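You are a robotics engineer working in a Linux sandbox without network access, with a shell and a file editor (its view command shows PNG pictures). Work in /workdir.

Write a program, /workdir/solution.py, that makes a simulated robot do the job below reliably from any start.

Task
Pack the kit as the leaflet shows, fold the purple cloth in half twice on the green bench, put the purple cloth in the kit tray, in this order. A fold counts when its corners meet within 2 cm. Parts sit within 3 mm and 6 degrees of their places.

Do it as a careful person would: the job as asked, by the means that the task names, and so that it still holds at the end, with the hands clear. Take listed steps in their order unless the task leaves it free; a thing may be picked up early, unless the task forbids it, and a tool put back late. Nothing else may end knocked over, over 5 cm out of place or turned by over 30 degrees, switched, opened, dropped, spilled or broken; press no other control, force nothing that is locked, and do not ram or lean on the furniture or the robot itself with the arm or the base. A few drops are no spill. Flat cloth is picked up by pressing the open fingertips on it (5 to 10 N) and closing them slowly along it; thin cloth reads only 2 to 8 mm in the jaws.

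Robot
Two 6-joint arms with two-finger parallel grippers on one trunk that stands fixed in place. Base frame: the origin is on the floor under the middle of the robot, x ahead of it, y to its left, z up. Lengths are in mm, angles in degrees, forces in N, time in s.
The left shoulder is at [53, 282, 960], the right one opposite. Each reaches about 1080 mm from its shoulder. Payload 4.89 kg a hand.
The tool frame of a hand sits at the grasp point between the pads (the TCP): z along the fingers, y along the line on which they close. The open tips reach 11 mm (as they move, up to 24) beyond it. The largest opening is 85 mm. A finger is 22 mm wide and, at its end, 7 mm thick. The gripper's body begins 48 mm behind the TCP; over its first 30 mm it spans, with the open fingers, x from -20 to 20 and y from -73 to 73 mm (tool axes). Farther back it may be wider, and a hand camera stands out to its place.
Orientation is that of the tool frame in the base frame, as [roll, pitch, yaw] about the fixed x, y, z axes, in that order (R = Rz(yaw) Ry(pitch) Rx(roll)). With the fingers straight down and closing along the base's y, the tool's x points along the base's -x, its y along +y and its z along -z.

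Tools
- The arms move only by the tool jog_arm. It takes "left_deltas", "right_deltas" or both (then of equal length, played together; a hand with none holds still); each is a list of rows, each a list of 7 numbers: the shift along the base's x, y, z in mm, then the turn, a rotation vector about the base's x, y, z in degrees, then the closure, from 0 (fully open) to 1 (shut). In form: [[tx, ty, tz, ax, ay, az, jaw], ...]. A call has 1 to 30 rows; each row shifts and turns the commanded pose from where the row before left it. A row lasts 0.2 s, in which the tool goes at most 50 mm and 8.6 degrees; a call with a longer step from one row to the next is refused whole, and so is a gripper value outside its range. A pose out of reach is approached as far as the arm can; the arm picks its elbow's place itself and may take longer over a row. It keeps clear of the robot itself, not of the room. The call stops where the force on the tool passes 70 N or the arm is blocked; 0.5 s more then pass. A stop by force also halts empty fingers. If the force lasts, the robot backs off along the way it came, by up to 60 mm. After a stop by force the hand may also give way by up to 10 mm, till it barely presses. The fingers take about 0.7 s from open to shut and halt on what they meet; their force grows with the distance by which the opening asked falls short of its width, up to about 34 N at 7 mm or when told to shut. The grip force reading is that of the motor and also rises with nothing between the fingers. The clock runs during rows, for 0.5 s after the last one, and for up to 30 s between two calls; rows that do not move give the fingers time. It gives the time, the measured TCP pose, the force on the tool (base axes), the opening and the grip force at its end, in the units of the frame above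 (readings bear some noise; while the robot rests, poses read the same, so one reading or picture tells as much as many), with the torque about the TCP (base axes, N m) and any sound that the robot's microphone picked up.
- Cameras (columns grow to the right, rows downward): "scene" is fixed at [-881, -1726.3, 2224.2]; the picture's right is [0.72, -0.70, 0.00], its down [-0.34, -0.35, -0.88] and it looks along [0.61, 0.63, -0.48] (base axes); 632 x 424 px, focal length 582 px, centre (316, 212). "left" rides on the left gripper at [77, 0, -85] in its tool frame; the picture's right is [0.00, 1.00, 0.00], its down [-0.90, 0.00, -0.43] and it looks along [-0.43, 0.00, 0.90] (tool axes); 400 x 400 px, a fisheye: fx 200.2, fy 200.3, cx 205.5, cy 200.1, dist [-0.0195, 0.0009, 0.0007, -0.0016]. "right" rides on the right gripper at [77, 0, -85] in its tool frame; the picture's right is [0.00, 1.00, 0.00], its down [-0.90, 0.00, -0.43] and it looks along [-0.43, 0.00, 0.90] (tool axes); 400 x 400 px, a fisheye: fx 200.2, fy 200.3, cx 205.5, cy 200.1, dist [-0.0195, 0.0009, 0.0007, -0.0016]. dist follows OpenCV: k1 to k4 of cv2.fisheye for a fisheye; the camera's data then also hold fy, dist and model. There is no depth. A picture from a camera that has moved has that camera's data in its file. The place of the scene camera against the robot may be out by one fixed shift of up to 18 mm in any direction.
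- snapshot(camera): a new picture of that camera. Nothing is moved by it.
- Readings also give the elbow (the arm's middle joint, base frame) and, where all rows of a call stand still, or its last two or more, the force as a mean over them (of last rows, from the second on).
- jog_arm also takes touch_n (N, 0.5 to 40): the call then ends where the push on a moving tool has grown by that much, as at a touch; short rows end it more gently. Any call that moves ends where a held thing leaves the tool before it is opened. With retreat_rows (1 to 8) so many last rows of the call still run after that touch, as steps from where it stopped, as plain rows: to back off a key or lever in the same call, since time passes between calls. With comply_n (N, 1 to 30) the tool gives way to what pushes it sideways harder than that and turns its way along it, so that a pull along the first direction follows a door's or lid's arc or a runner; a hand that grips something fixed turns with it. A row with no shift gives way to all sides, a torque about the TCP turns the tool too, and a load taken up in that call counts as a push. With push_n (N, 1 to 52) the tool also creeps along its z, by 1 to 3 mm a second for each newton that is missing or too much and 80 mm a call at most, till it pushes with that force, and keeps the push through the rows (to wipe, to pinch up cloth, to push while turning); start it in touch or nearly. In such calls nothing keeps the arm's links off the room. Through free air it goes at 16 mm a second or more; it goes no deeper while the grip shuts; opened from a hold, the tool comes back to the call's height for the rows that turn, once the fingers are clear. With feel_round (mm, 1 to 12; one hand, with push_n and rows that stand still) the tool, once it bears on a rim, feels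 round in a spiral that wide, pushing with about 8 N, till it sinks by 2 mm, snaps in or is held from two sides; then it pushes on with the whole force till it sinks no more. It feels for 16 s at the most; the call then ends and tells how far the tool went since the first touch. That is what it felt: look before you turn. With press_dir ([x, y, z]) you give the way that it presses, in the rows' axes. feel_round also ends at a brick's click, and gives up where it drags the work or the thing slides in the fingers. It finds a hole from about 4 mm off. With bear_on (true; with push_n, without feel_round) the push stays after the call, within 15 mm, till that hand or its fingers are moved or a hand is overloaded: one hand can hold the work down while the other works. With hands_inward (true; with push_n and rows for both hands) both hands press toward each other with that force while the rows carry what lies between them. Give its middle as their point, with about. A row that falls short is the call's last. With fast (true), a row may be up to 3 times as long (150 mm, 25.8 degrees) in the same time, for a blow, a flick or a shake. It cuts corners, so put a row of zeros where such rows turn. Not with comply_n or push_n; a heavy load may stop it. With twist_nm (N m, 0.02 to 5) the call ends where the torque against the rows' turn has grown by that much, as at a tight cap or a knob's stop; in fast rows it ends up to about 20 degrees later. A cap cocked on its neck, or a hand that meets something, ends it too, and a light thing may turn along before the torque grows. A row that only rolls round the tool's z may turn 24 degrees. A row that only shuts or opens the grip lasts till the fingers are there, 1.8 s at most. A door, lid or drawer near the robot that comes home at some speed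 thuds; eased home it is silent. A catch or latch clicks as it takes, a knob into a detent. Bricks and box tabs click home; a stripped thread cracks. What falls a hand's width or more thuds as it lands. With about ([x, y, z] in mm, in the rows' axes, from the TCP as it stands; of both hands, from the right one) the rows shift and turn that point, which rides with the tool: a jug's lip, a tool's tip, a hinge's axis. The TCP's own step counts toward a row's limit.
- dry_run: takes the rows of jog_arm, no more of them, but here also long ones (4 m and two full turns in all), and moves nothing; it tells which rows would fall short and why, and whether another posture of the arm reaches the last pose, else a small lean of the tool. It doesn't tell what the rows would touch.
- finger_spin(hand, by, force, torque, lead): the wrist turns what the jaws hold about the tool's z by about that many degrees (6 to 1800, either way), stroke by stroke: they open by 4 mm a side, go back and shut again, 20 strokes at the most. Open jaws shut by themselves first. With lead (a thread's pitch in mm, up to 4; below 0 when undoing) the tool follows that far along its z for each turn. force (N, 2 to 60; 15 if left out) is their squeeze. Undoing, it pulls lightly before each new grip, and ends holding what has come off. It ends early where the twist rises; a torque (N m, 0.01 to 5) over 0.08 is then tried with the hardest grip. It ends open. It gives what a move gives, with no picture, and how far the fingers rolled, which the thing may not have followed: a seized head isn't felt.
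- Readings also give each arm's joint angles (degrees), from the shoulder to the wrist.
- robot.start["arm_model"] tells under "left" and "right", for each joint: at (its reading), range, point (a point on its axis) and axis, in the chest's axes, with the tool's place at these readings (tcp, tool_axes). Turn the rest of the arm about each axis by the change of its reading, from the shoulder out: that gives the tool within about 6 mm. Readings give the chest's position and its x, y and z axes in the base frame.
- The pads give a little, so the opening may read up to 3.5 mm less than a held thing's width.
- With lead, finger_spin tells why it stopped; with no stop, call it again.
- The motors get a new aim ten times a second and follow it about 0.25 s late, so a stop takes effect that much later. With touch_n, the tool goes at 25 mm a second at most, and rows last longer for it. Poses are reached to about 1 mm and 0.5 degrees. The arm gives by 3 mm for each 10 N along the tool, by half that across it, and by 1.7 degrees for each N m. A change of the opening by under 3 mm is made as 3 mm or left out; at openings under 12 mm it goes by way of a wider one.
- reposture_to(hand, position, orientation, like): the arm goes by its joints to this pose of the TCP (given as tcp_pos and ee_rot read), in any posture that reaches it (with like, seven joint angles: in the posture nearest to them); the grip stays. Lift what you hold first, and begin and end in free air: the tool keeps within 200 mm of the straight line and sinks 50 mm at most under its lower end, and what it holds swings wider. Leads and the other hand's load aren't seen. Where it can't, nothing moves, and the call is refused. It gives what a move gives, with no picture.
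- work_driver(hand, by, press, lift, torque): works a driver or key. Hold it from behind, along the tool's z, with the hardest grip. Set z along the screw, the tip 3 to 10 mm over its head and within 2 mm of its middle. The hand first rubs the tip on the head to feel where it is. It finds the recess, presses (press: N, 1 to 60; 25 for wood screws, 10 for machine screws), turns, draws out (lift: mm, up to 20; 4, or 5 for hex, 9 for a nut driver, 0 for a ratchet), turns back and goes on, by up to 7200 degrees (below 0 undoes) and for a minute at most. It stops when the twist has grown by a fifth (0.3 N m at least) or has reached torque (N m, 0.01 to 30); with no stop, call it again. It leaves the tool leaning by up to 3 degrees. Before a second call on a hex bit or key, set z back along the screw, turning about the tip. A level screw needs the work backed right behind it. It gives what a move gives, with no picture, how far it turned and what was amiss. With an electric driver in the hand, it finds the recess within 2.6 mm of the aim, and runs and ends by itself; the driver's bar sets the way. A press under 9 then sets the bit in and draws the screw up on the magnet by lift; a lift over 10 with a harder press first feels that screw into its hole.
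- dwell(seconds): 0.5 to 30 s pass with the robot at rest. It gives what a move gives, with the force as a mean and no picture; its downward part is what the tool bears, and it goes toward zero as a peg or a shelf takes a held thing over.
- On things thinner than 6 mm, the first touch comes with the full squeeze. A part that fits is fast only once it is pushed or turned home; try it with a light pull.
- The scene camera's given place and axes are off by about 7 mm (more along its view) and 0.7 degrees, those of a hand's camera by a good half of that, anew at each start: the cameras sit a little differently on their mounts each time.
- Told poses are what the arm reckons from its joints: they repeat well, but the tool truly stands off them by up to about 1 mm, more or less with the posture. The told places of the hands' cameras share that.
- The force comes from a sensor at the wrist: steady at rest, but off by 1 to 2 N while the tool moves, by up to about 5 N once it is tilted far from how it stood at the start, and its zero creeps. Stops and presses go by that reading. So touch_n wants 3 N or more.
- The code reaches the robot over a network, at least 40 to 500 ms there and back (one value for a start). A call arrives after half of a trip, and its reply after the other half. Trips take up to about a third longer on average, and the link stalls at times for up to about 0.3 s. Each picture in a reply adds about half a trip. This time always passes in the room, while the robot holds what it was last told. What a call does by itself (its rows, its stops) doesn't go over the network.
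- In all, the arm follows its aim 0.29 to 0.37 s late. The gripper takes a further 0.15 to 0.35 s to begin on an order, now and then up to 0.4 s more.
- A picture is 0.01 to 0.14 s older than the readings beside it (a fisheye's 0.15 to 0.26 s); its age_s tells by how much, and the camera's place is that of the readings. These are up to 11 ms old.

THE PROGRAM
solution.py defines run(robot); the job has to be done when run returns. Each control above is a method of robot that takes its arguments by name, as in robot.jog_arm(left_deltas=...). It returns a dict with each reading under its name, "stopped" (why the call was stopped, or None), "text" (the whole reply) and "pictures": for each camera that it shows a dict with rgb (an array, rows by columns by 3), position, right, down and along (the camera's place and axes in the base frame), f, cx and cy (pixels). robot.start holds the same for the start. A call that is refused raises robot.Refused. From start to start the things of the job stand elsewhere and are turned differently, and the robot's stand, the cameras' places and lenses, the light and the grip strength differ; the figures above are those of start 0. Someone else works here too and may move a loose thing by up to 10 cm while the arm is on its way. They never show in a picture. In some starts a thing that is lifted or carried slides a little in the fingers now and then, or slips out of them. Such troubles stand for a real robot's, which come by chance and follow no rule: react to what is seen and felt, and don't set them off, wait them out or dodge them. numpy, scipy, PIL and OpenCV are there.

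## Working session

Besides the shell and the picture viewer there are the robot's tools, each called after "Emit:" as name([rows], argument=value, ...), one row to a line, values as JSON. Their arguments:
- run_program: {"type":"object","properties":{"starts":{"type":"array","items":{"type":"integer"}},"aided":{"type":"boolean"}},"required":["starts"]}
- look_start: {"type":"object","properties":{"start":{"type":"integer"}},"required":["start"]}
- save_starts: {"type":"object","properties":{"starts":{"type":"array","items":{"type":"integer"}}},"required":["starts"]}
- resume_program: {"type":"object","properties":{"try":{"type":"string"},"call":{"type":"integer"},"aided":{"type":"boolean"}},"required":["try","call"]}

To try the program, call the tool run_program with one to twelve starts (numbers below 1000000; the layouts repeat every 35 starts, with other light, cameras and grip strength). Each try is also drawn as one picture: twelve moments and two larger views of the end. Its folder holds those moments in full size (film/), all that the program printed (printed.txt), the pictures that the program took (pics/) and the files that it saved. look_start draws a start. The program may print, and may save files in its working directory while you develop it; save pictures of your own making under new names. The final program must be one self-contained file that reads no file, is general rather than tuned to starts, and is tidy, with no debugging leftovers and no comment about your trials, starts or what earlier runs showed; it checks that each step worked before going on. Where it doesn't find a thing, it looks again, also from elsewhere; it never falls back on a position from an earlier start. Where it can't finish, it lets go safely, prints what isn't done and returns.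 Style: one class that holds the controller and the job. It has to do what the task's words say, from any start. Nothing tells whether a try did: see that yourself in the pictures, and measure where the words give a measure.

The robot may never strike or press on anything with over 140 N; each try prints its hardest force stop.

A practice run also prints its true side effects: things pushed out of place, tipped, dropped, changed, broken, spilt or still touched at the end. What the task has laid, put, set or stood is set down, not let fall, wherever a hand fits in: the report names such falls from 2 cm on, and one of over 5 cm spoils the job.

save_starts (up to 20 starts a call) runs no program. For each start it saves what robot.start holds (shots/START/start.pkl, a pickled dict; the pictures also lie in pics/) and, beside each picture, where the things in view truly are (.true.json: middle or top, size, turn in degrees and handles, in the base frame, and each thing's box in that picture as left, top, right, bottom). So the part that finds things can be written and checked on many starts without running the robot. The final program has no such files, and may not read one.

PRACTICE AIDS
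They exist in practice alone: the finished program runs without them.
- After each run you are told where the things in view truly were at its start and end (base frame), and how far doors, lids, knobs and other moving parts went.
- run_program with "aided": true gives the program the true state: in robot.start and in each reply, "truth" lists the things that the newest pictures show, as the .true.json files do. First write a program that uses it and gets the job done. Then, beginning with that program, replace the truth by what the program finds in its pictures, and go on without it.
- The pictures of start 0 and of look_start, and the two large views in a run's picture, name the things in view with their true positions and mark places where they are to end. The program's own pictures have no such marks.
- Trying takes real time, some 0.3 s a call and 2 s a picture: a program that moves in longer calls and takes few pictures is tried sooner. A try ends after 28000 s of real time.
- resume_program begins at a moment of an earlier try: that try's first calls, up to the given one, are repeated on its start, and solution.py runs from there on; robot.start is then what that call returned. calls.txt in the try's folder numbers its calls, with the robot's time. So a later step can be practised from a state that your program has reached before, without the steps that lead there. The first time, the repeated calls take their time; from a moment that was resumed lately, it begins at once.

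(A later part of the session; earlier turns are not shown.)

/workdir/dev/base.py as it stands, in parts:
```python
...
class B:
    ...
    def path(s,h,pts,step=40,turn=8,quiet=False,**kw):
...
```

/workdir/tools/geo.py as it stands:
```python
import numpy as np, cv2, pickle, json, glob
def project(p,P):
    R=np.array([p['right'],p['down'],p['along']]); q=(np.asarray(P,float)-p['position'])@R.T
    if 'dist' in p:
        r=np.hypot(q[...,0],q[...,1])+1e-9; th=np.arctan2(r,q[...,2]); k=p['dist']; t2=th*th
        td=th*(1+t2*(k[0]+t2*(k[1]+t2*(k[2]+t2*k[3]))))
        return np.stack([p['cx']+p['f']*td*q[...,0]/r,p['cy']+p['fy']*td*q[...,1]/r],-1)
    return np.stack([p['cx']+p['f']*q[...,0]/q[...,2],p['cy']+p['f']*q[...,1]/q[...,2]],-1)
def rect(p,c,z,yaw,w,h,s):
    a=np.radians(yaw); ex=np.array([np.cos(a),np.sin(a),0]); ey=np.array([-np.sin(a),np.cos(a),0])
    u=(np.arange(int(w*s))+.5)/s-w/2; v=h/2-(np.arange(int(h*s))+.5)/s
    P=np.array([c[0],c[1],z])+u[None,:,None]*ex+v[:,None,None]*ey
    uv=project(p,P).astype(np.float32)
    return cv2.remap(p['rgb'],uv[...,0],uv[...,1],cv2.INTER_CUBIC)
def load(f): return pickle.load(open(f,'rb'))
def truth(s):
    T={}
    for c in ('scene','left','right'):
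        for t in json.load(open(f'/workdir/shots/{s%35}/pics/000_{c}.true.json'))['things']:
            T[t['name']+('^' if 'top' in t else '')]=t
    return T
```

Emit:
run_program(starts=[21,22,10,14,6,25,1,19,0,3,11,28], aided=true)

```text
start 21: the program ran to its end; ended at 169 s after 61 calls; force stops 0; side effects: none; picture: runs/045_start21/film.png
truly, at the start (base frame, mm): kit tray middle [772.0, 56.0, 769.0], turned -94.0 degrees; short black spool middle [687.0, -272.0, 766.0], turned 71.0 degrees; short red spool middle [807.0, -346.0, 766.0], turned 11.0 degrees; short teal spool middle [834.0, -208.0, 766.0], turned 9.0 degrees; short purple spool middle [638.0, -180.0, 766.0], turned 80.0 degrees; short white spool middle [645.0, -344.0, 766.0], turned -116.0 degrees; yellow bead tube middle [753.0, -266.0, 768.0], turned -42.0 degrees; pink bead tube middle [795.0, -103.0, 768.0], turned -164.0 degrees; blue bead tube middle [888.0, -270.0, 768.0], turned 97.0 degrees; orange bead tube middle [848.0, -114.0, 768.0], turned 116.0 degrees; green bead tube middle [749.0, -113.0, 768.0], turned 20.0 degrees; purple cloth middle [789.0, 372.0, 741.0], its own corners [[635.0, 491.0, 741.0], [666.0, 233.0, 741.0], [929.0, 259.0, 741.0], [898.0, 516.0, 741.0]], 100% lying open; green bench top [875.0, 260.0, 740.0], turned -90.0 degrees; kit tray top [713.0, 61.0, 745.0], turned -94.0 degrees
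truly, at the end (base frame, mm): kit tray middle [793.0, 35.0, 769.0], turned -95.0 degrees; short black spool middle [687.0, -272.0, 766.0], turned 71.0 degrees; short red spool middle [807.0, -346.0, 766.0], turned 11.0 degrees; short teal spool middle [834.0, -208.0, 766.0], turned 9.0 degrees; short purple spool middle [638.0, -180.0, 766.0], turned 80.0 degrees; short white spool middle [645.0, -344.0, 766.0], turned -116.0 degrees; yellow bead tube middle [753.0, -266.0, 768.0], turned -42.0 degrees; pink bead tube middle [795.0, -103.0, 768.0], turned -164.0 degrees; blue bead tube middle [888.0, -270.0, 768.0], turned 97.0 degrees; orange bead tube middle [848.0, -114.0, 768.0], turned 116.0 degrees; green bead tube middle [749.0, -113.0, 768.0], turned 20.0 degrees; purple cloth middle [733.0, 375.0, 749.0], its own corners [[771.0, 432.0, 741.0], [751.0, 454.0, 742.0], [782.0, 418.0, 741.0], [771.0, 430.0, 741.0]], 24% lying open; green bench top [875.0, 260.0, 740.0], turned -90.0 degrees; kit tray top [734.0, 40.0, 745.0], turned -95.0 degrees
f1 [2, 7] [5, 6]   f2 12 D [7, -5, -1, -1] T [1, -1, -5, 5] 0.27
  GEN 18 38 90 50 8 30 15 35 8 gap 3.5 got 13   hang 141 D [2, 6, -7, -1] T [0, 6, -5, -1] z [141, 0, 123, 139] 0.14
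   down 37 D [-2, 6, -1, -3] T [-1, 19, -17, -2] 0.23
   f3 48 D [1, 1, -1, -1] T [-3, 27, -20, -4] 0.24

start 22: the program ran to its end; ended at 179 s after 75 calls; force stops 0; side effects: none; picture: runs/045_start22/film.png
truly, at the start (base frame, mm): kit tray middle [789.0, 42.0, 769.0], turned -92.0 degrees; short black spool middle [701.0, -171.0, 766.0], turned -118.0 degrees; short red spool middle [790.0, -185.0, 766.0], turned -44.0 degrees; short teal spool middle [885.0, -313.0, 766.0], turned 133.0 degrees; short purple spool middle [740.0, -249.0, 766.0], turned 4.0 degrees; short white spool middle [827.0, -249.0, 766.0], turned 83.0 degrees; yellow bead tube middle [772.0, -314.0, 768.0], turned -156.0 degrees; pink bead tube middle [708.0, -324.0, 768.0], turned -134.0 degrees; blue bead tube middle [913.0, -121.0, 768.0], turned 41.0 degrees; orange bead tube middle [800.0, -116.0, 768.0], turned -177.0 degrees; green bead tube middle [888.0, -185.0, 768.0], turned -43.0 degrees; purple cloth middle [814.0, 339.0, 741.0], its own corners [[677.0, 478.0, 741.0], [675.0, 218.0, 741.0], [938.0, 209.0, 741.0], [942.0, 468.0, 741.0]], 100% lying open; green bench top [875.0, 260.0, 740.0], turned -90.0 degrees; kit tray top [730.0, 44.0, 745.0], turned -92.0 degrees
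truly, at the end (base frame, mm): kit tray middle [789.0, 42.0, 769.0], turned -92.0 degrees; short black spool middle [701.0, -171.0, 766.0], turned -118.0 degrees; short red spool middle [790.0, -185.0, 766.0], turned -44.0 degrees; short teal spool middle [885.0, -313.0, 766.0], turned 133.0 degrees; short purple spool middle [740.0, -249.0, 766.0], turned 4.0 degrees; short white spool middle [827.0, -249.0, 766.0], turned 83.0 degrees; yellow bead tube middle [772.0, -314.0, 768.0], turned -156.0 degrees; pink bead tube middle [708.0, -324.0, 768.0], turned -134.0 degrees; blue bead tube middle [913.0, -121.0, 768.0], turned 41.0 degrees; orange bead tube middle [800.0, -116.0, 768.0], turned -177.0 degrees; green bead tube middle [888.0, -185.0, 768.0], turned -43.0 degrees; purple cloth middle [738.0, 353.0, 753.0], its own corners [[802.0, 418.0, 741.0], [781.0, 393.0, 741.0], [786.0, 402.0, 741.0], [792.0, 405.0, 741.0]], 22% lying open; green bench top [875.0, 260.0, 740.0], turned -90.0 degrees; kit tray top [730.0, 44.0, 745.0], turned -92.0 degrees
f1 [4, 7] [6, 5]   f2 15 D [10, -4, -3, -3] T [3, 2, -3, -3] 0.27
  GEN 10 10 135 60 8 30 5 25 6 gap 2.9 got 33   hang 40 D [10, -4, -7, 1] T [1, -3, 1, 1] z [204, 167, 176, 184] 0.14
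   down 41 D [10, -5, -6, 1] T [1, -5, 2, 2] z [36, -1, 8, 16] 0.21
   f3 27 D [14, -8, -5, -1] T [-2, 2, 1, -1] z [15, 0, 0, 0] 0.23
  GEN 10 10 135 60 8 30 5 25 6 gap 5.2 got 19   hang 21 D [12, -8, -3, 0] T [-1, 2, 0, -1] z [169, 165, 168, 166] 0.14
   down 21 D [12, -8, -4, -1] T [-1, 2, 0, -1] z [9, 4, 7, 5] 0.19
   f3 33 D [18, -15, -5, 2] T [2, -2, 1, -1] 0.22

start 10: the program ran to its end; ended at 163 s after 75 calls; force stops 0; side effects: none; picture: runs/045_start10/film.png
truly, at the start (base frame, mm): kit tray middle [791.0, 38.0, 769.0], turned -93.0 degrees; short black spool middle [895.0, -338.0, 766.0], turned 108.0 degrees; short red spool middle [867.0, -175.0, 766.0], turned 143.0 degrees; short teal spool middle [695.0, -344.0, 766.0], turned 77.0 degrees; short purple spool middle [648.0, -268.0, 766.0], turned 132.0 degrees; short white spool middle [841.0, -240.0, 766.0], turned 33.0 degrees; yellow bead tube middle [751.0, -342.0, 768.0], turned 59.0 degrees; pink bead tube middle [799.0, -136.0, 768.0], turned 101.0 degrees; blue bead tube middle [728.0, -138.0, 768.0], turned -158.0 degrees; orange bead tube middle [622.0, -151.0, 768.0], turned 170.0 degrees; green bead tube middle [780.0, -206.0, 768.0], turned 111.0 degrees; purple cloth middle [824.0, 363.0, 741.0], its own corners [[697.0, 511.0, 741.0], [677.0, 252.0, 741.0], [939.0, 225.0, 741.0], [960.0, 484.0, 741.0]], 100% lying open; green bench top [875.0, 260.0, 740.0], turned -90.0 degrees; kit tray top [732.0, 41.0, 745.0], turned -93.0 degrees
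truly, at the end (base frame, mm): kit tray middle [791.0, 38.0, 769.0], turned -93.0 degrees; short black spool middle [895.0, -338.0, 766.0], turned 108.0 degrees; short red spool middle [867.0, -175.0, 766.0], turned 143.0 degrees; short teal spool middle [695.0, -344.0, 766.0], turned 77.0 degrees; short purple spool middle [648.0, -268.0, 766.0], turned 132.0 degrees; short white spool middle [841.0, -240.0, 766.0], turned 33.0 degrees; yellow bead tube middle [751.0, -342.0, 768.0], turned 59.0 degrees; pink bead tube middle [799.0, -136.0, 768.0], turned 101.0 degrees; blue bead tube middle [728.0, -138.0, 768.0], turned -158.0 degrees; orange bead tube middle [622.0, -151.0, 768.0], turned 170.0 degrees; green bead tube middle [780.0, -206.0, 768.0], turned 111.0 degrees; purple cloth middle [742.0, 354.0, 753.0], its own corners [[748.0, 428.0, 741.0], [745.0, 391.0, 740.0], [765.0, 405.0, 741.0], [760.0, 403.0, 741.0]], 19% lying open; green bench top [875.0, 260.0, 740.0], turned -90.0 degrees; kit tray top [732.0, 41.0, 745.0], turned -93.0 degrees
f1 [4, 5] [6, 4]   f2 17 D [8, -1, -3, -3] T [8, 0, -5, -3] 0.27
  GEN 14 42 90 60 8 30 15 35 8 gap 4.0 got 24   hang 28 D [11, -2, -3, -5] T [11, 1, -1, -11] z [148, 129, 130, 139] 0.15
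   down 28 D [6, 2, 0, -7] T [16, -3, -5, -8] 0.19
   f3 25 D [9, 0, -2, -7] T [14, -3, -6, -5] 0.21
  GEN 14 42 90 60 8 30 15 35 8 gap 5.0 got 30   hang 29 D [10, -3, -3, -4] T [13, 0, -4, -9] z [133, 111, 113, 123] 0.14
   down 33 D [9, -12, 5, -2] T [20, -5, -8, -7] 0.16
   f3 37 D [15, -18, 4, 0] T [17, 0, -10, -7] 0.19

start 14: the program ran to its end; ended at 161 s after 61 calls; force stops 0; side effects: none; picture: runs/045_start14/film.png
truly, at the start (base frame, mm): kit tray middle [772.0, 44.0, 769.0], turned -100.0 degrees; short black spool middle [847.0, -203.0, 766.0], turned 176.0 degrees; short red spool middle [694.0, -265.0, 766.0], turned 50.0 degrees; short teal spool middle [904.0, -302.0, 766.0], turned -45.0 degrees; short purple spool middle [842.0, -143.0, 766.0], turned -133.0 degrees; short white spool middle [654.0, -327.0, 766.0], turned 8.0 degrees; yellow bead tube middle [749.0, -264.0, 768.0], turned 109.0 degrees; pink bead tube middle [798.0, -281.0, 768.0], turned -26.0 degrees; blue bead tube middle [760.0, -161.0, 768.0], turned -152.0 degrees; orange bead tube middle [675.0, -194.0, 768.0], turned 180.0 degrees; green bead tube middle [748.0, -218.0, 768.0], turned -75.0 degrees; purple cloth middle [783.0, 332.0, 741.0], its own corners [[637.0, 463.0, 741.0], [650.0, 203.0, 741.0], [914.0, 210.0, 741.0], [902.0, 470.0, 741.0]], 100% lying open; green bench top [875.0, 260.0, 740.0], turned -90.0 degrees; kit tray top [714.0, 54.0, 745.0], turned -100.0 degrees
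truly, at the end (base frame, mm): kit tray middle [772.0, 44.0, 769.0], turned -100.0 degrees; short black spool middle [847.0, -203.0, 766.0], turned 176.0 degrees; short red spool middle [694.0, -265.0, 766.0], turned 50.0 degrees; short teal spool middle [904.0, -302.0, 766.0], turned -45.0 degrees; short purple spool middle [842.0, -143.0, 766.0], turned -133.0 degrees; short white spool middle [654.0, -327.0, 766.0], turned 8.0 degrees; yellow bead tube middle [749.0, -264.0, 768.0], turned 109.0 degrees; pink bead tube middle [798.0, -281.0, 768.0], turned -26.0 degrees; blue bead tube middle [760.0, -161.0, 768.0], turned -152.0 degrees; orange bead tube middle [675.0, -194.0, 768.0], turned 180.0 degrees; green bead tube middle [748.0, -218.0, 768.0], turned -75.0 degrees; purple cloth middle [727.0, 367.0, 752.0], its own corners [[751.0, 436.0, 744.0], [810.0, 389.0, 742.0], [748.0, 435.0, 741.0], [747.0, 429.0, 742.0]], 23% lying open; green bench top [875.0, 260.0, 740.0], turned -90.0 degrees; kit tray top [714.0, 54.0, 745.0], turned -100.0 degrees
f1 [2, 8] [4, 7]   f2 10 D [5, -2, 1, -4] T [-2, 3, -4, 3] 0.28
  GEN 30 56 90 85 8 30 15 35 8 gap 9.9 got 11   hang 121 D [1, 3, 0, -4] T [-2, 0, 2, 0] z [121, 0, 112, 119] 0.13
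   down 82 D [-3, 13, -3, -7] T [18, -58, 22, 18] z [8, 1, 1, 1] 0.23
   f3 77 D [1, 8, -2, -7] T [19, -56, 20, 17] 0.23

start 6: the program ran to its end; ended at 167 s after 62 calls; force stops 0; side effects: none; picture: runs/045_start6/film.png
truly, at the start (base frame, mm): kit tray middle [830.0, 59.0, 769.0], turned -89.0 degrees; short black spool middle [931.0, -146.0, 766.0], turned 156.0 degrees; short red spool middle [837.0, -202.0, 766.0], turned 90.0 degrees; short teal spool middle [833.0, -123.0, 766.0], turned -69.0 degrees; short purple spool middle [706.0, -272.0, 766.0], turned 120.0 degrees; short white spool middle [929.0, -294.0, 766.0], turned -123.0 degrees; yellow bead tube middle [694.0, -192.0, 768.0], turned 175.0 degrees; pink bead tube middle [945.0, -220.0, 768.0], turned -1.0 degrees; blue bead tube middle [753.0, -367.0, 768.0], turned 132.0 degrees; orange bead tube middle [704.0, -147.0, 768.0], turned 87.0 degrees; green bead tube middle [764.0, -269.0, 768.0], turned -136.0 degrees; purple cloth middle [851.0, 364.0, 741.0], its own corners [[701.0, 489.0, 741.0], [724.0, 231.0, 741.0], [986.0, 245.0, 741.0], [966.0, 504.0, 741.0]], 100% lying open; green bench top [925.0, 260.0, 740.0], turned -90.0 degrees; kit tray top [771.0, 58.0, 745.0], turned -89.0 degrees
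truly, at the end (base frame, mm): kit tray middle [830.0, 59.0, 769.0], turned -89.0 degrees; short black spool middle [931.0, -146.0, 766.0], turned 156.0 degrees; short red spool middle [837.0, -202.0, 766.0], turned 90.0 degrees; short teal spool middle [833.0, -123.0, 766.0], turned -69.0 degrees; short purple spool middle [706.0, -272.0, 766.0], turned 120.0 degrees; short white spool middle [929.0, -294.0, 766.0], turned -123.0 degrees; yellow bead tube middle [694.0, -192.0, 768.0], turned 175.0 degrees; pink bead tube middle [945.0, -220.0, 768.0], turned -1.0 degrees; blue bead tube middle [753.0, -367.0, 768.0], turned 132.0 degrees; orange bead tube middle [704.0, -147.0, 768.0], turned 87.0 degrees; green bead tube middle [764.0, -269.0, 768.0], turned -136.0 degrees; purple cloth middle [772.0, 349.0, 750.0], its own corners [[835.0, 417.0, 741.0], [786.0, 404.0, 742.0], [832.0, 408.0, 741.0], [824.0, 404.0, 742.0]], 26% lying open; green bench top [925.0, 260.0, 740.0], turned -90.0 degrees; kit tray top [771.0, 58.0, 745.0], turned -89.0 degrees
f1 [6, 7] [-5, 7]   f2 16 D [8, -4, 1, -5] T [1, 3, 2, -6] z [7, 0, 0, 2] 0.28
  GEN 18 38 90 50 8 press 15 35 8 gap 3.6 got 28   hang 146 D [0, 16, -6, -10] T [1, 5, 1, -6] z [145, 0, 128, 141] 0.15
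   down 19 D [5, -10, 9, -4] T [6, 0, -4, -3] 0.22
   f3 51 D [18, -28, 10, 1] T [-4, 18, -8, -6] 0.26

start 25: the program ran to its end; ended at 234 s after 89 calls; force stops 0; side effects: none; picture: runs/045_start25/film.png
truly, at the start (base frame, mm): kit tray middle [821.0, 39.0, 769.0], turned -92.0 degrees; short black spool middle [845.0, -254.0, 766.0], turned 76.0 degrees; short red spool middle [821.0, -130.0, 766.0], turned 60.0 degrees; short teal spool middle [925.0, -278.0, 766.0], turned 150.0 degrees; short purple spool middle [829.0, -193.0, 766.0], turned -101.0 degrees; short white spool middle [766.0, -347.0, 766.0], turned -102.0 degrees; yellow bead tube middle [710.0, -299.0, 768.0], turned 76.0 degrees; pink bead tube middle [741.0, -187.0, 768.0], turned 136.0 degrees; blue bead tube middle [758.0, -289.0, 768.0], turned 88.0 degrees; orange bead tube middle [758.0, -125.0, 768.0], turned -109.0 degrees; green bead tube middle [838.0, -311.0, 768.0], turned 94.0 degrees; purple cloth middle [806.0, 372.0, 741.0], its own corners [[666.0, 508.0, 741.0], [669.0, 247.0, 741.0], [933.0, 244.0, 741.0], [931.0, 503.0, 741.0]], 100% lying open; green bench top [925.0, 260.0, 740.0], turned -90.0 degrees; kit tray top [762.0, 41.0, 745.0], turned -92.0 degrees
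truly, at the end (base frame, mm): kit tray middle [821.0, 39.0, 769.0], turned -92.0 degrees; short black spool middle [845.0, -254.0, 766.0], turned 76.0 degrees; short red spool middle [821.0, -130.0, 766.0], turned 60.0 degrees; short teal spool middle [925.0, -278.0, 766.0], turned 150.0 degrees; short purple spool middle [829.0, -193.0, 766.0], turned -101.0 degrees; short white spool middle [766.0, -347.0, 766.0], turned -102.0 degrees; yellow bead tube middle [710.0, -299.0, 768.0], turned 76.0 degrees; pink bead tube middle [741.0, -187.0, 768.0], turned 136.0 degrees; blue bead tube middle [758.0, -289.0, 768.0], turned 88.0 degrees; orange bead tube middle [758.0, -125.0, 768.0], turned -109.0 degrees; green bead tube middle [838.0, -311.0, 768.0], turned 94.0 degrees; purple cloth middle [800.0, 337.0, 754.0], its own corners [[864.0, 400.0, 741.0], [844.0, 384.0, 740.0], [849.0, 393.0, 745.0], [845.0, 391.0, 740.0]], 21% lying open; green bench top [925.0, 260.0, 740.0], turned -90.0 degrees; kit tray top [762.0, 41.0, 745.0], turned -92.0 degrees
f1 [2, 7] [5, 6]   f2 17 D [9, -1, -2, -5] T [5, 1, -2, -5] 0.26
  GEN 13 13 135 60 8 30 5 25 6 gap 5.5 got 22   hang 21 D [12, -3, -2, -7] T [-2, 0, 0, 1] z [184, 170, 185, 176] 0.15
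   down 21 D [12, -4, -1, -7] T [-1, 0, 1, 0] z [20, 6, 20, 12] 0.21
   f3 21 D [13, -6, -2, -5] T [-2, 3, 1, -2] z [5, 0, 6, 1] 0.24
  GEN 13 13 135 60 8 30 5 25 6 gap 5.1 got 18   hang 18 D [12, -6, -1, -5] T [-1, 2, 0, 0] z [174, 170, 175, 169] 0.15
   down 18 D [12, -6, -1, -5] T [-1, 2, 0, 0] z [17, 13, 18, 12] 0.19
   f3 22 D [14, -7, -2, -5] T [-3, 2, 1, 1] 0.22
  GEN 13 13 135 60 8 30 5 25 6STOP stopped in row 1 (left hand): the held thing left the tool; the commanded pose is now the 
 gap 4.3 got 24   hang 24 D [14, -10, 0, -5] T [-2, 1, 1, 0] z [164, 162, 168, 162] 0.15
   down 24 D [13, -10, 1, -4] T [-1, 1, 0, 0] z [8, 6, 13, 6] 0.18
   f3 26 D [15, -10, 0, -5] T [-4, -1, 2, 3] 0.21

start 1: the program ran to its end; ended at 163 s after 61 calls; force stops 0; side effects: none; picture: runs/045_start1/film.png
truly, at the start (base frame, mm): kit tray middle [843.0, 102.0, 769.0], turned -89.0 degrees; short black spool middle [767.0, -217.0, 766.0], turned 97.0 degrees; short red spool middle [715.0, -76.0, 766.0], turned 35.0 degrees; short teal spool middle [851.0, -225.0, 766.0], turned 170.0 degrees; short purple spool middle [852.0, -59.0, 766.0], turned -93.0 degrees; short white spool middle [896.0, -139.0, 766.0], turned 13.0 degrees; yellow bead tube middle [943.0, -86.0, 768.0], turned 76.0 degrees; pink bead tube middle [680.0, -253.0, 768.0], turned -59.0 degrees; blue bead tube middle [693.0, -130.0, 768.0], turned -16.0 degrees; orange bead tube middle [941.0, -188.0, 768.0], turned -2.0 degrees; green bead tube middle [706.0, -196.0, 768.0], turned -98.0 degrees; purple cloth middle [845.0, 407.0, 741.0], its own corners [[691.0, 527.0, 741.0], [721.0, 269.0, 742.0], [984.0, 294.0, 741.0], [955.0, 551.0, 741.0]], 100% lying open;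 green bench top [925.0, 310.0, 740.0], turned -90.0 degrees; kit tray top [784.0, 101.0, 745.0], turned -89.0 degrees
truly, at the end (base frame, mm): kit tray middle [843.0, 102.0, 769.0], turned -89.0 degrees; short black spool middle [767.0, -217.0, 766.0], turned 97.0 degrees; short red spool middle [715.0, -76.0, 766.0], turned 35.0 degrees; short teal spool middle [851.0, -225.0, 766.0], turned 170.0 degrees; short purple spool middle [852.0, -59.0, 766.0], turned -93.0 degrees; short white spool middle [896.0, -139.0, 766.0], turned 13.0 degrees; yellow bead tube middle [943.0, -86.0, 768.0], turned 76.0 degrees; pink bead tube middle [680.0, -253.0, 768.0], turned -59.0 degrees; blue bead tube middle [693.0, -130.0, 768.0], turned -16.0 degrees; orange bead tube middle [941.0, -188.0, 768.0], turned -2.0 degrees; green bead tube middle [706.0, -196.0, 768.0], turned -98.0 degrees; purple cloth middle [773.0, 339.0, 751.0], its own corners [[805.0, 418.0, 745.0], [814.0, 402.0, 742.0], [815.0, 384.0, 741.0], [852.0, 357.0, 741.0]], 26% lying open; green bench top [925.0, 310.0, 740.0], turned -90.0 degrees; kit tray top [784.0, 101.0, 745.0], turned -89.0 degrees
f1 [0, 9] [4, 9]   f2 15 D [6, -5, 0, -2] T [-5, 5, -1, 1] 0.27
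  GEN 22 50 90 70 8 50 20 40 12 gap 9.7 got 13   hang 126 D [-27, 13, 5, 9] T [-4, 21, 9, -27] z [118, 4, 1, 0] 0.15
   down 78 D [7, 3, -9, -1] T [32, 14, 0, -45] 0.26
   f3 77 D [7, 3, -9, -1] T [31, 14, 0, -45] 0.26

start 19: the program ran to its end; ended at 213 s after 92 calls; force stops 0; side effects: work cloth on the floor; picture: runs/045_start19/film.png
truly, at the start (base frame, mm): kit tray middle [794.0, 153.0, 769.0], turned -89.0 degrees; short black spool middle [906.0, -82.0, 766.0], turned -172.0 degrees; short red spool middle [666.0, -83.0, 766.0], turned 117.0 degrees; short teal spool middle [812.0, -11.0, 766.0], turned -9.0 degrees; short purple spool middle [735.0, -158.0, 766.0], turned 8.0 degrees; short white spool middle [835.0, -136.0, 766.0], turned 156.0 degrees; yellow bead tube middle [717.0, -101.0, 768.0], turned 90.0 degrees; pink bead tube middle [649.0, -212.0, 768.0], turned -147.0 degrees; blue bead tube middle [745.0, -23.0, 768.0], turned -159.0 degrees; orange bead tube middle [877.0, -223.0, 768.0], turned 124.0 degrees; green bead tube middle [896.0, -8.0, 768.0], turned -170.0 degrees; purple cloth middle [820.0, 468.0, 741.0], its own corners [[729.0, 640.0, 741.0], [651.0, 392.0, 741.0], [900.0, 307.0, 741.0], [979.0, 555.0, 741.0]], 100% lying open; green bench top [875.0, 360.0, 740.0], turned -90.0 degrees; kit tray top [735.0, 152.0, 745.0], turned -89.0 degrees
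truly, at the end (base frame, mm): kit tray middle [794.0, 153.0, 769.0], turned -89.0 degrees; short black spool middle [906.0, -82.0, 766.0], turned -172.0 degrees; short red spool middle [666.0, -83.0, 766.0], turned 117.0 degrees; short teal spool middle [812.0, -11.0, 766.0], turned -9.0 degrees; short purple spool middle [735.0, -158.0, 766.0], turned 8.0 degrees; short white spool middle [835.0, -136.0, 766.0], turned 156.0 degrees; yellow bead tube middle [717.0, -101.0, 768.0], turned 90.0 degrees; pink bead tube middle [649.0, -212.0, 768.0], turned -147.0 degrees; blue bead tube middle [745.0, -23.0, 768.0], turned -159.0 degrees; orange bead tube middle [877.0, -223.0, 768.0], turned 124.0 degrees; green bead tube middle [896.0, -8.0, 768.0], turned -170.0 degrees; purple cloth middle [575.0, 335.0, 25.0], its own corners [[573.0, 370.0, 1.0], [469.0, 393.0, 1.0], [534.0, 352.0, 6.0], [560.0, 350.0, 1.0]], 23% lying open; green bench top [875.0, 360.0, 740.0], turned -90.0 degrees; kit tray top [735.0, 152.0, 745.0], turned -89.0 degrees
f1 [4, 8] [2, 8]   f2 12 D [6, -2, 0, -4] T [-3, 2, -4, 5] 0.27
  GEN 112 112 135 85 8 30 40 35 8 gap 2.7 got 9   hang 24 D [4, -6, 0, 2] T [1, -5, 8, -4] z [84, 63, 72, 74] 0.13
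   down 17 D [1, -1, 3, -3] T [-6, 4, 9, -7] z [7, 0, 0, 0] 0.22
   f3 17 D [2, -1, 3, -3] T [-6, 4, 9, -7] z [7, 0, 0, 0] 0.25
  GEN 112 112 135 85 8 30 40 35 8STOP stopped in row 2 (left hand): the held thing left the tool; the commanded pose is now the 
 gap 2.7 got 16   hang 53 D [15, -29, 11, 2] T [2, 0, 7, -9] z [81, 52, 72, 74] 0.13
   down 24 D [3, -5, 4, -2] T [2, 10, 3, -14] z [7, 1, 0, 0] 0.22
   f3 23 D [4, -4, 2, -2] T [3, 8, 3, -14] 0.24
  GEN 112 112 135 85 8 30 40 35 8   pressed t185 |z 751.2 g 84.9 gf 0 Fz 1.3
 gap 2.4 got 23   hang 42 D [14, -20, 9, -3] T [4, 0, 6, -10] z [82, 58, 75, 78] 0.12
   down 21 D [3, -4, 3, -2] T [6, 5, 3, -14] z [6, 0, 0, 0] 0.21
   f3 107 D [36, -44, -7, 15] T [-16, 55, -12, -27] z [-740, -740, -735, -740] 0.23

start 0: the program ran to its end; ended at 151 s after 61 calls; force stops 0; side effects: none; picture: runs/045_start0/film.png
truly, at the start (base frame, mm): kit tray middle [782.0, 114.0, 769.0], turned -85.0 degrees; short black spool middle [793.0, -98.0, 766.0], turned 95.0 degrees; short red spool middle [838.0, -203.0, 766.0], turned -81.0 degrees; short teal spool middle [898.0, -148.0, 766.0], turned 91.0 degrees; short purple spool middle [854.0, -48.0, 766.0], turned 89.0 degrees; short white spool middle [606.0, -250.0, 766.0], turned 70.0 degrees; yellow bead tube middle [650.0, -166.0, 768.0], turned -62.0 degrees; pink bead tube middle [778.0, -299.0, 768.0], turned 33.0 degrees; blue bead tube middle [736.0, -190.0, 768.0], turned -5.0 degrees; orange bead tube middle [874.0, -300.0, 768.0], turned 96.0 degrees; green bead tube middle [889.0, -236.0, 768.0], turned 24.0 degrees; purple cloth middle [805.0, 388.0, 741.0], its own corners [[689.0, 545.0, 741.0], [650.0, 287.0, 741.0], [910.0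, 244.0, 741.0], [950.0, 498.0, 741.0]], 100% lying open; green bench top [875.0, 310.0, 740.0], turned -90.0 degrees; kit tray top [724.0, 109.0, 745.0], turned -85.0 degrees
truly, at the end (base frame, mm): kit tray middle [782.0, 114.0, 769.0], turned -85.0 degrees; short black spool middle [793.0, -98.0, 766.0], turned 95.0 degrees; short red spool middle [838.0, -203.0, 766.0], turned -81.0 degrees; short teal spool middle [898.0, -148.0, 766.0], turned 91.0 degrees; short purple spool middle [854.0, -48.0, 766.0], turned 89.0 degrees; short white spool middle [606.0, -250.0, 766.0], turned 70.0 degrees; yellow bead tube middle [650.0, -166.0, 768.0], turned -62.0 degrees; pink bead tube middle [778.0, -299.0, 768.0], turned 33.0 degrees; blue bead tube middle [736.0, -190.0, 768.0], turned -5.0 degrees; orange bead tube middle [874.0, -300.0, 768.0], turned 96.0 degrees; green bead tube middle [889.0, -236.0, 768.0], turned 24.0 degrees; purple cloth middle [727.0, 410.0, 748.0], its own corners [[795.0, 447.0, 748.0], [727.0, 503.0, 742.0], [790.0, 444.0, 745.0], [784.0, 443.0, 749.0]], 27% lying open; green bench top [875.0, 310.0, 740.0], turned -90.0 degrees; kit tray top [724.0, 109.0, 745.0], turned -85.0 degrees
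f1 [6, 6] [6, 4]   f2 12 D [7, 0, -2, -5] T [1, 1, -4, 3] 0.26
  GEN 38 18 0 50 8 30 15 35 8 gap 2.7 got 12   hang 155 D [-6, 39, -17, -16] T [-10, 28, -14, -4] z [143, 0, 136, 141] 0.16
   down 97 D [3, 4, -1, -6] T [-26, 71, -26, -20] 0.26
   f3 88 D [7, -4, 1, -4] T [-23, 64, -22, -19] z [7, 1, 4, 8] 0.27

start 3: the program ran to its end; ended at 217 s after 89 calls; force stops 0; side effects: none; picture: runs/045_start3/film.png
truly, at the start (base frame, mm): kit tray middle [780.0, 107.0, 769.0], turned -92.0 degrees; short black spool middle [815.0, -190.0, 766.0], turned 113.0 degrees; short red spool middle [784.0, -66.0, 766.0], turned 127.0 degrees; short teal spool middle [698.0, -227.0, 766.0], turned -17.0 degrees; short purple spool middle [847.0, -83.0, 766.0], turned 129.0 degrees; short white spool middle [766.0, -130.0, 766.0], turned -72.0 degrees; yellow bead tube middle [904.0, -166.0, 768.0], turned 63.0 degrees; pink bead tube middle [843.0, -263.0, 768.0], turned -50.0 degrees; blue bead tube middle [669.0, -52.0, 768.0], turned 122.0 degrees; orange bead tube middle [636.0, -245.0, 768.0], turned -24.0 degrees; green bead tube middle [847.0, -136.0, 768.0], turned 96.0 degrees; purple cloth middle [833.0, 392.0, 741.0], its own corners [[661.0, 483.0, 741.0], [736.0, 234.0, 741.0], [990.0, 305.0, 741.0], [916.0, 553.0, 741.0]], 100% lying open; green bench top [875.0, 310.0, 740.0], turned -90.0 degrees; kit tray top [721.0, 109.0, 745.0], turned -92.0 degrees
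truly, at the end (base frame, mm): kit tray middle [780.0, 107.0, 769.0], turned -92.0 degrees; short black spool middle [815.0, -190.0, 766.0], turned 113.0 degrees; short red spool middle [784.0, -66.0, 766.0], turned 127.0 degrees; short teal spool middle [698.0, -227.0, 766.0], turned -17.0 degrees; short purple spool middle [847.0, -83.0, 766.0], turned 129.0 degrees; short white spool middle [766.0, -130.0, 766.0], turned -72.0 degrees; yellow bead tube middle [904.0, -166.0, 768.0], turned 63.0 degrees; pink bead tube middle [843.0, -263.0, 768.0], turned -50.0 degrees; blue bead tube middle [669.0, -52.0, 768.0], turned 122.0 degrees; orange bead tube middle [636.0, -245.0, 768.0], turned -24.0 degrees; green bead tube middle [847.0, -136.0, 768.0], turned 96.0 degrees; purple cloth middle [728.0, 394.0, 760.0], its own corners [[715.0, 457.0, 741.0], [734.0, 424.0, 741.0], [731.0, 439.0, 741.0], [719.0, 438.0, 741.0]], 15% lying open; green bench top [875.0, 310.0, 740.0], turned -90.0 degrees; kit tray top [721.0, 109.0, 745.0], turned -92.0 degrees
f1 [7, 4] [-6, 3]   f2 16 D [10, -5, -2, -3] T [5, -1, 0, -4] 0.28
  GEN 22 50 90 70 8 30 15 35 8 gap 7.6 got 16   hang 19 D [9, -5, -2, -2] T [8, -3, -1, -4] z [134, 126, 127, 130] 0.14
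   down 18 D [8, -4, -2, -2] T [9, -4, -2, -4] 0.19
   f3 19 D [9, -6, -2, -1] T [9, -4, -1, -4] 0.22
  GEN 22 50 90 70 8 30 15 35 8 gap 4.8 got 19   hang 27 D [10, -6, -1, -3] T [11, -5, -6, 0] z [119, 104, 105, 117] 0.11
   down 24 D [6, -2, 1, -5] T [14, -9, -7, 3] 0.13
   f3 27 D [9, -5, 0, -5] T [14, -9, -7, 3] 0.17
  GEN 22 50 90 70 8 30 15 35 8 gap 6.1 got 28   hang 31 D [13, -9, -3, -2] T [10, -5, -6, 1] z [115, 100, 101, 114] 0.11
   down 37 D [11, -11, 3, -3] T [16, -14, -7, 5] 0.13
   f3 38 D [15, -13, 1, -3] T [13, -12, -6, 5] 0.15

start 11: the program ran to its end; ended at 192 s after 62 calls; force stops 0; side effects: none; picture: runs/045_start11/film.png
truly, at the start (base frame, mm): kit tray middle [838.0, 61.0, 769.0], turned -87.0 degrees; short black spool middle [778.0, -203.0, 766.0], turned -164.0 degrees; short red spool middle [791.0, -266.0, 766.0], turned -4.0 degrees; short teal spool middle [949.0, -198.0, 766.0], turned 108.0 degrees; short purple spool middle [712.0, -352.0, 766.0], turned 175.0 degrees; short white spool middle [720.0, -154.0, 766.0], turned -90.0 degrees; yellow bead tube middle [911.0, -271.0, 768.0], turned 3.0 degrees; pink bead tube middle [839.0, -313.0, 768.0], turned 7.0 degrees; blue bead tube middle [793.0, -130.0, 768.0], turned -155.0 degrees; orange bead tube middle [654.0, -172.0, 768.0], turned -102.0 degrees; green bead tube middle [918.0, -139.0, 768.0], turned -140.0 degrees; purple cloth middle [866.0, 339.0, 741.0], its own corners [[721.0, 471.0, 741.0], [732.0, 211.0, 741.0], [996.0, 217.0, 741.0], [986.0, 475.0, 741.0]], 100% lying open; green bench top [925.0, 260.0, 740.0], turned -90.0 degrees; kit tray top [779.0, 58.0, 745.0], turned -87.0 degrees
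truly, at the end (base frame, mm): kit tray middle [838.0, 61.0, 769.0], turned -87.0 degrees; short black spool middle [778.0, -203.0, 766.0], turned -164.0 degrees; short red spool middle [791.0, -266.0, 766.0], turned -4.0 degrees; short teal spool middle [949.0, -198.0, 766.0], turned 108.0 degrees; short purple spool middle [712.0, -352.0, 766.0], turned 175.0 degrees; short white spool middle [720.0, -154.0, 766.0], turned -90.0 degrees; yellow bead tube middle [911.0, -271.0, 768.0], turned 3.0 degrees; pink bead tube middle [839.0, -313.0, 768.0], turned 7.0 degrees; blue bead tube middle [793.0, -130.0, 768.0], turned -155.0 degrees; orange bead tube middle [654.0, -172.0, 768.0], turned -102.0 degrees; green bead tube middle [918.0, -139.0, 768.0], turned -140.0 degrees; purple cloth middle [726.0, 308.0, 752.0], its own corners [[811.0, 354.0, 741.0], [736.0, 371.0, 741.0], [801.0, 334.0, 741.0], [806.0, 328.0, 741.0]], 27% lying open; green bench top [925.0, 260.0, 740.0], turned -90.0 degrees; kit tray top [779.0, 58.0, 745.0], turned -87.0 degrees
f1 [5, 9] [4, 7]   f2 16 D [9, -1, -1, -7] T [-2, 7, 0, -5] 0.27
  GEN 112 112 135 85 8 30 60 35 8 gap 3.5 got 18   hang 65 D [17, -25, 1, 7] T [-1, 33, -13, -19] z [58, 48, 63, 71] 0.13
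   down 82 D [21, -21, 1, 0] T [-10, 54, -17, -26] 0.26
   f3 82 D [22, -23, 1, 0] T [-10, 53, -18, -26] 0.27

start 28: the program ran to its end; ended at 192 s after 89 calls; force stops 0; side effects: none; picture: runs/045_start28/film.png
truly, at the start (base frame, mm): kit tray middle [817.0, 42.0, 769.0], turned -87.0 degrees; short black spool middle [734.0, -169.0, 766.0], turned 91.0 degrees; short red spool middle [718.0, -326.0, 766.0], turned -90.0 degrees; short teal spool middle [951.0, -136.0, 766.0], turned 151.0 degrees; short purple spool middle [865.0, -199.0, 766.0], turned -1.0 degrees; short white spool middle [854.0, -283.0, 766.0], turned 102.0 degrees; yellow bead tube middle [839.0, -131.0, 768.0], turned -171.0 degrees; pink bead tube middle [788.0, -224.0, 768.0], turned 101.0 degrees; blue bead tube middle [695.0, -277.0, 768.0], turned -68.0 degrees; orange bead tube middle [762.0, -111.0, 768.0], turned 171.0 degrees; green bead tube middle [909.0, -249.0, 768.0], turned 141.0 degrees; purple cloth middle [864.0, 376.0, 741.0], its own corners [[743.0, 529.0, 741.0], [712.0, 271.0, 741.0], [973.0, 233.0, 741.0], [1005.0, 491.0, 741.0]], 100% lying open; green bench top [925.0, 260.0, 740.0], turned -90.0 degrees; kit tray top [758.0, 39.0, 745.0], turned -87.0 degrees
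truly, at the end (base frame, mm): kit tray middle [817.0, 42.0, 769.0], turned -87.0 degrees; short black spool middle [734.0, -169.0, 766.0], turned 91.0 degrees; short red spool middle [718.0, -326.0, 766.0], turned -90.0 degrees; short teal spool middle [951.0, -136.0, 766.0], turned 151.0 degrees; short purple spool middle [865.0, -199.0, 766.0], turned -1.0 degrees; short white spool middle [854.0, -283.0, 766.0], turned 102.0 degrees; yellow bead tube middle [839.0, -131.0, 768.0], turned -171.0 degrees; pink bead tube middle [788.0, -224.0, 768.0], turned 101.0 degrees; blue bead tube middle [695.0, -277.0, 768.0], turned -68.0 degrees; orange bead tube middle [762.0, -111.0, 768.0], turned 171.0 degrees; green bead tube middle [909.0, -249.0, 768.0], turned 141.0 degrees; purple cloth middle [768.0, 336.0, 754.0], its own corners [[824.0, 343.0, 755.0], [818.0, 346.0, 741.0], [830.0, 338.0, 741.0], [826.0, 340.0, 743.0]], 19% lying open; green bench top [925.0, 260.0, 740.0], turned -90.0 degrees; kit tray top [758.0, 39.0, 745.0], turned -87.0 degrees
f1 [3, 6] [4, 6]   f2 9 D [6, -2, -1, -3] T [-2, 2, 0, 0] 0.27
  GEN 50 22 0 70 8 30 15 35 8 gap 5.9 got 12   hang 44 D [7, -12, 2, 3] T [-4, 6, -3, 1] z [146, 108, 121, 128] 0.16
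   down 20 D [0, -3, 3, 0] T [-8, 6, 1, 1] z [13, 0, 0, 4] 0.2
   f3 17 D [8, -9, 1, 0] T [-1, 1, -2, 2] 0.22
  GEN 50 22 0 70 8 30 15 35 8 gap 5.3 got 15   hang 45 D [4, -16, 7, 5] T [-8, 3, 1, 4] z [135, 96, 112, 117] 0.15
   down 25 D [-1, -5, 5, 2] T [-11, 11, 0, 0] z [13, 1, 0, 4] 0.17
   f3 19 D [6, -8, 3, 0] T [-3, 9, -4, -2] 0.19
  GEN 50 22 0 70 8 30 15 35 8 gap 6.8 got 21   hang 44 D [-1, -7, 3, 5] T [-3, 11, -7, -1] z [133, 92, 101, 108] 0.12
   down 21 D [-7, -2, 6, 3] T [-4, 9, -4, -1] z [17, 1, 0, 3] 0.13
   f3 16 D [0, -5, 4, 1] T [1, 6, -5, -2] z [14, 0, 0, 2] 0.19
```

```bash
cd /workdir; python tools/vb.py 220 6 045_start22,045_start25 left_f2 left_got right_hang right_down left_f3
```

```text
(no output)
```

View /workdir/tmp/a.png

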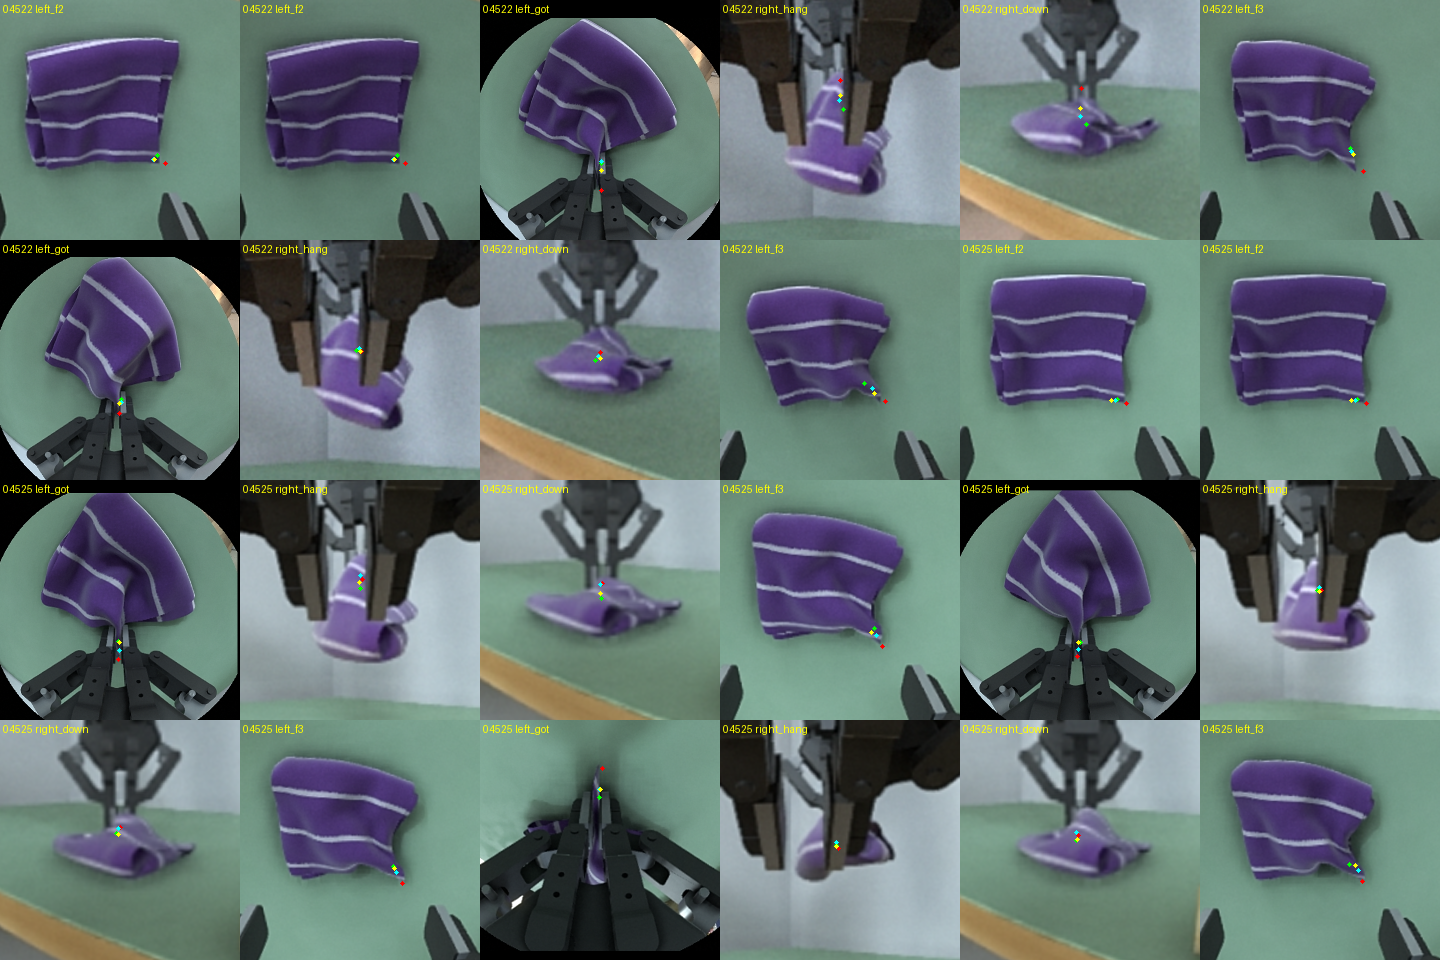

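```bash
cd /workdir; cat > tools/tr.py <<'EOF'
import sys,glob; sys.path[:0]=['/workdir/tools']
from geo import *
# tr.py RUN tags... : C0-C3, C1-C2 and pair means at stages
for d in sorted(glob.glob(f'/workdir/runs/{sys.argv[1]}_start*')):
    out=[]
    for tag in sys.argv[2:]:
        fs=sorted(glob.glob(f'{d}/v*_{tag}.pkl'))
        if not fs: out.append(' '*26); continue
        t=[t for t in load(fs[0])['truth'] if t['name']=='purple cloth']
        if not t: out.append(' '*26); continue
        C=np.array(t[0]['own_corners']); f=lambda v:','.join(f'{x:3.0f}' for x in v)
        out.append(f(C[0]-C[3])+' '+f((C[1]-C[2])[:2])+(' m'+f(((C[0]+C[3]-C[1]-C[2])/2)[:2]) if tag in('laid','f2') else ''))
    print(d.split('start')[1].rjust(2),' | '.join(out))
EOF
python tools/tr.py 045 spun under took arc laid f2
```

```text
 0  -6,  5, -2  -4,  5 |   4,  8, -9  -4,  5 |  -6,  5, -7  -4,  5 |   1, -1, 15  -2,  5 |  14,  5,  7  -1,  4 m-10, -4 |  10,  7, -1  -2,  5 m -1,  4
 1  -9, -1, -1  -9,  3 |   6, -3,-13  -9,  4 |   1, -4,-12  -9,  4 |   7,-10, 11  -7,  1 |  19, -2,  0  -7,  2 m -7, -4 |  10,  1, -4  -7,  1 m  6,  0
10  -5,  4, -1  -4,  6 |   8,  7, -8  -3,  6 |  -5,  5, -5  -2,  6 |   1,  0, 14  -1,  5 |  12,  6,  8  -1,  4 m -2, -8 |  -1, 16, -1  -2,  5 m -0,  6
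11  -9,  5, -2  -7,  5 |   5,  7,-12  -6,  6 |  -6,  5,-10  -6,  7 |   3, -2, 17  -5,  5 |  17,  7,  7  -4,  5 m -4, -6 |  10, 13,  0  -5,  5 m  6, -4
14  -8,  3, -1  -7,  4 |   3,  3,-11  -7,  4 |  -3,  1, -9  -8,  4 |   4, -6, 13  -7,  3 |  16,  2,  4  -6,  3 m -6, -6 |  10,  3, -1  -7,  3 m -0,  2
19  -8,  4, -1  -8,  2 |   4,  4,-12  -7,  4 |  -3,  1,-10  -9,  5 |   5, -5, 14  -5,  2 |  17,  3,  4  -5,  2 m -9, -2 |  12,  1, -1  -5,  3 m  0,  3
21  -7,  2, -1  -6,  5 |   6,  5,-10  -6,  4 |  -3,  1, -8  -7,  4 |   3, -5, 12  -4,  0 |  15,  2,  4  -4,  0 m -6, -4 |   8,  3, -1  -5,  0 m  0,  8
22  -8,  4, -2  -6,  6 |   7,  8, -9  -5,  6 |  -6,  6, -7  -4,  6 |   1, -1, 16  -3,  5 |  14,  6,  8  -3,  5 m -4, -6 |   5, 13, -1  -4,  4 m  4,  6
25  -7,  3, -1  -6,  5 |   6,  8, -9  -4,  5 |  -9, 10, -5  -3,  5 |  -1,  4, 18  -1,  3 |  13, 10, 12  -2,  3 m -8, -6 |   4, 17,  0  -2,  3 m  2,  3
28  -7,  2, -1  -5,  4 |   5,  5,-10  -5,  4 |  -2,  1, -8  -6,  4 |   3, -4, 13  -4,  1 |  14,  3,  4  -3,  2 m -6, -4 |   8,  4,  0  -3,  1 m  4,  0
 3  -3,  7, -1  -3, -2 |   7,  9, -8  -3, -2 |  -7,  7, -5  -3, -1 |   0,  1, 15  -1, -3 |  12,  8, 10  -1, -3 m -4, -4 |   3, 15, -1  -2, -3 m  4,  5
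 6  -8,  4, -2  -7, -4 |   8,  9, -9  -6, -3 |  -7,  6, -8  -7, -1 |   1,  0, 17  -4, -3 |  14,  8,  8  -5, -3 m-12, -4 |   5, 14,  5  -5, -3 m  5, -2
```

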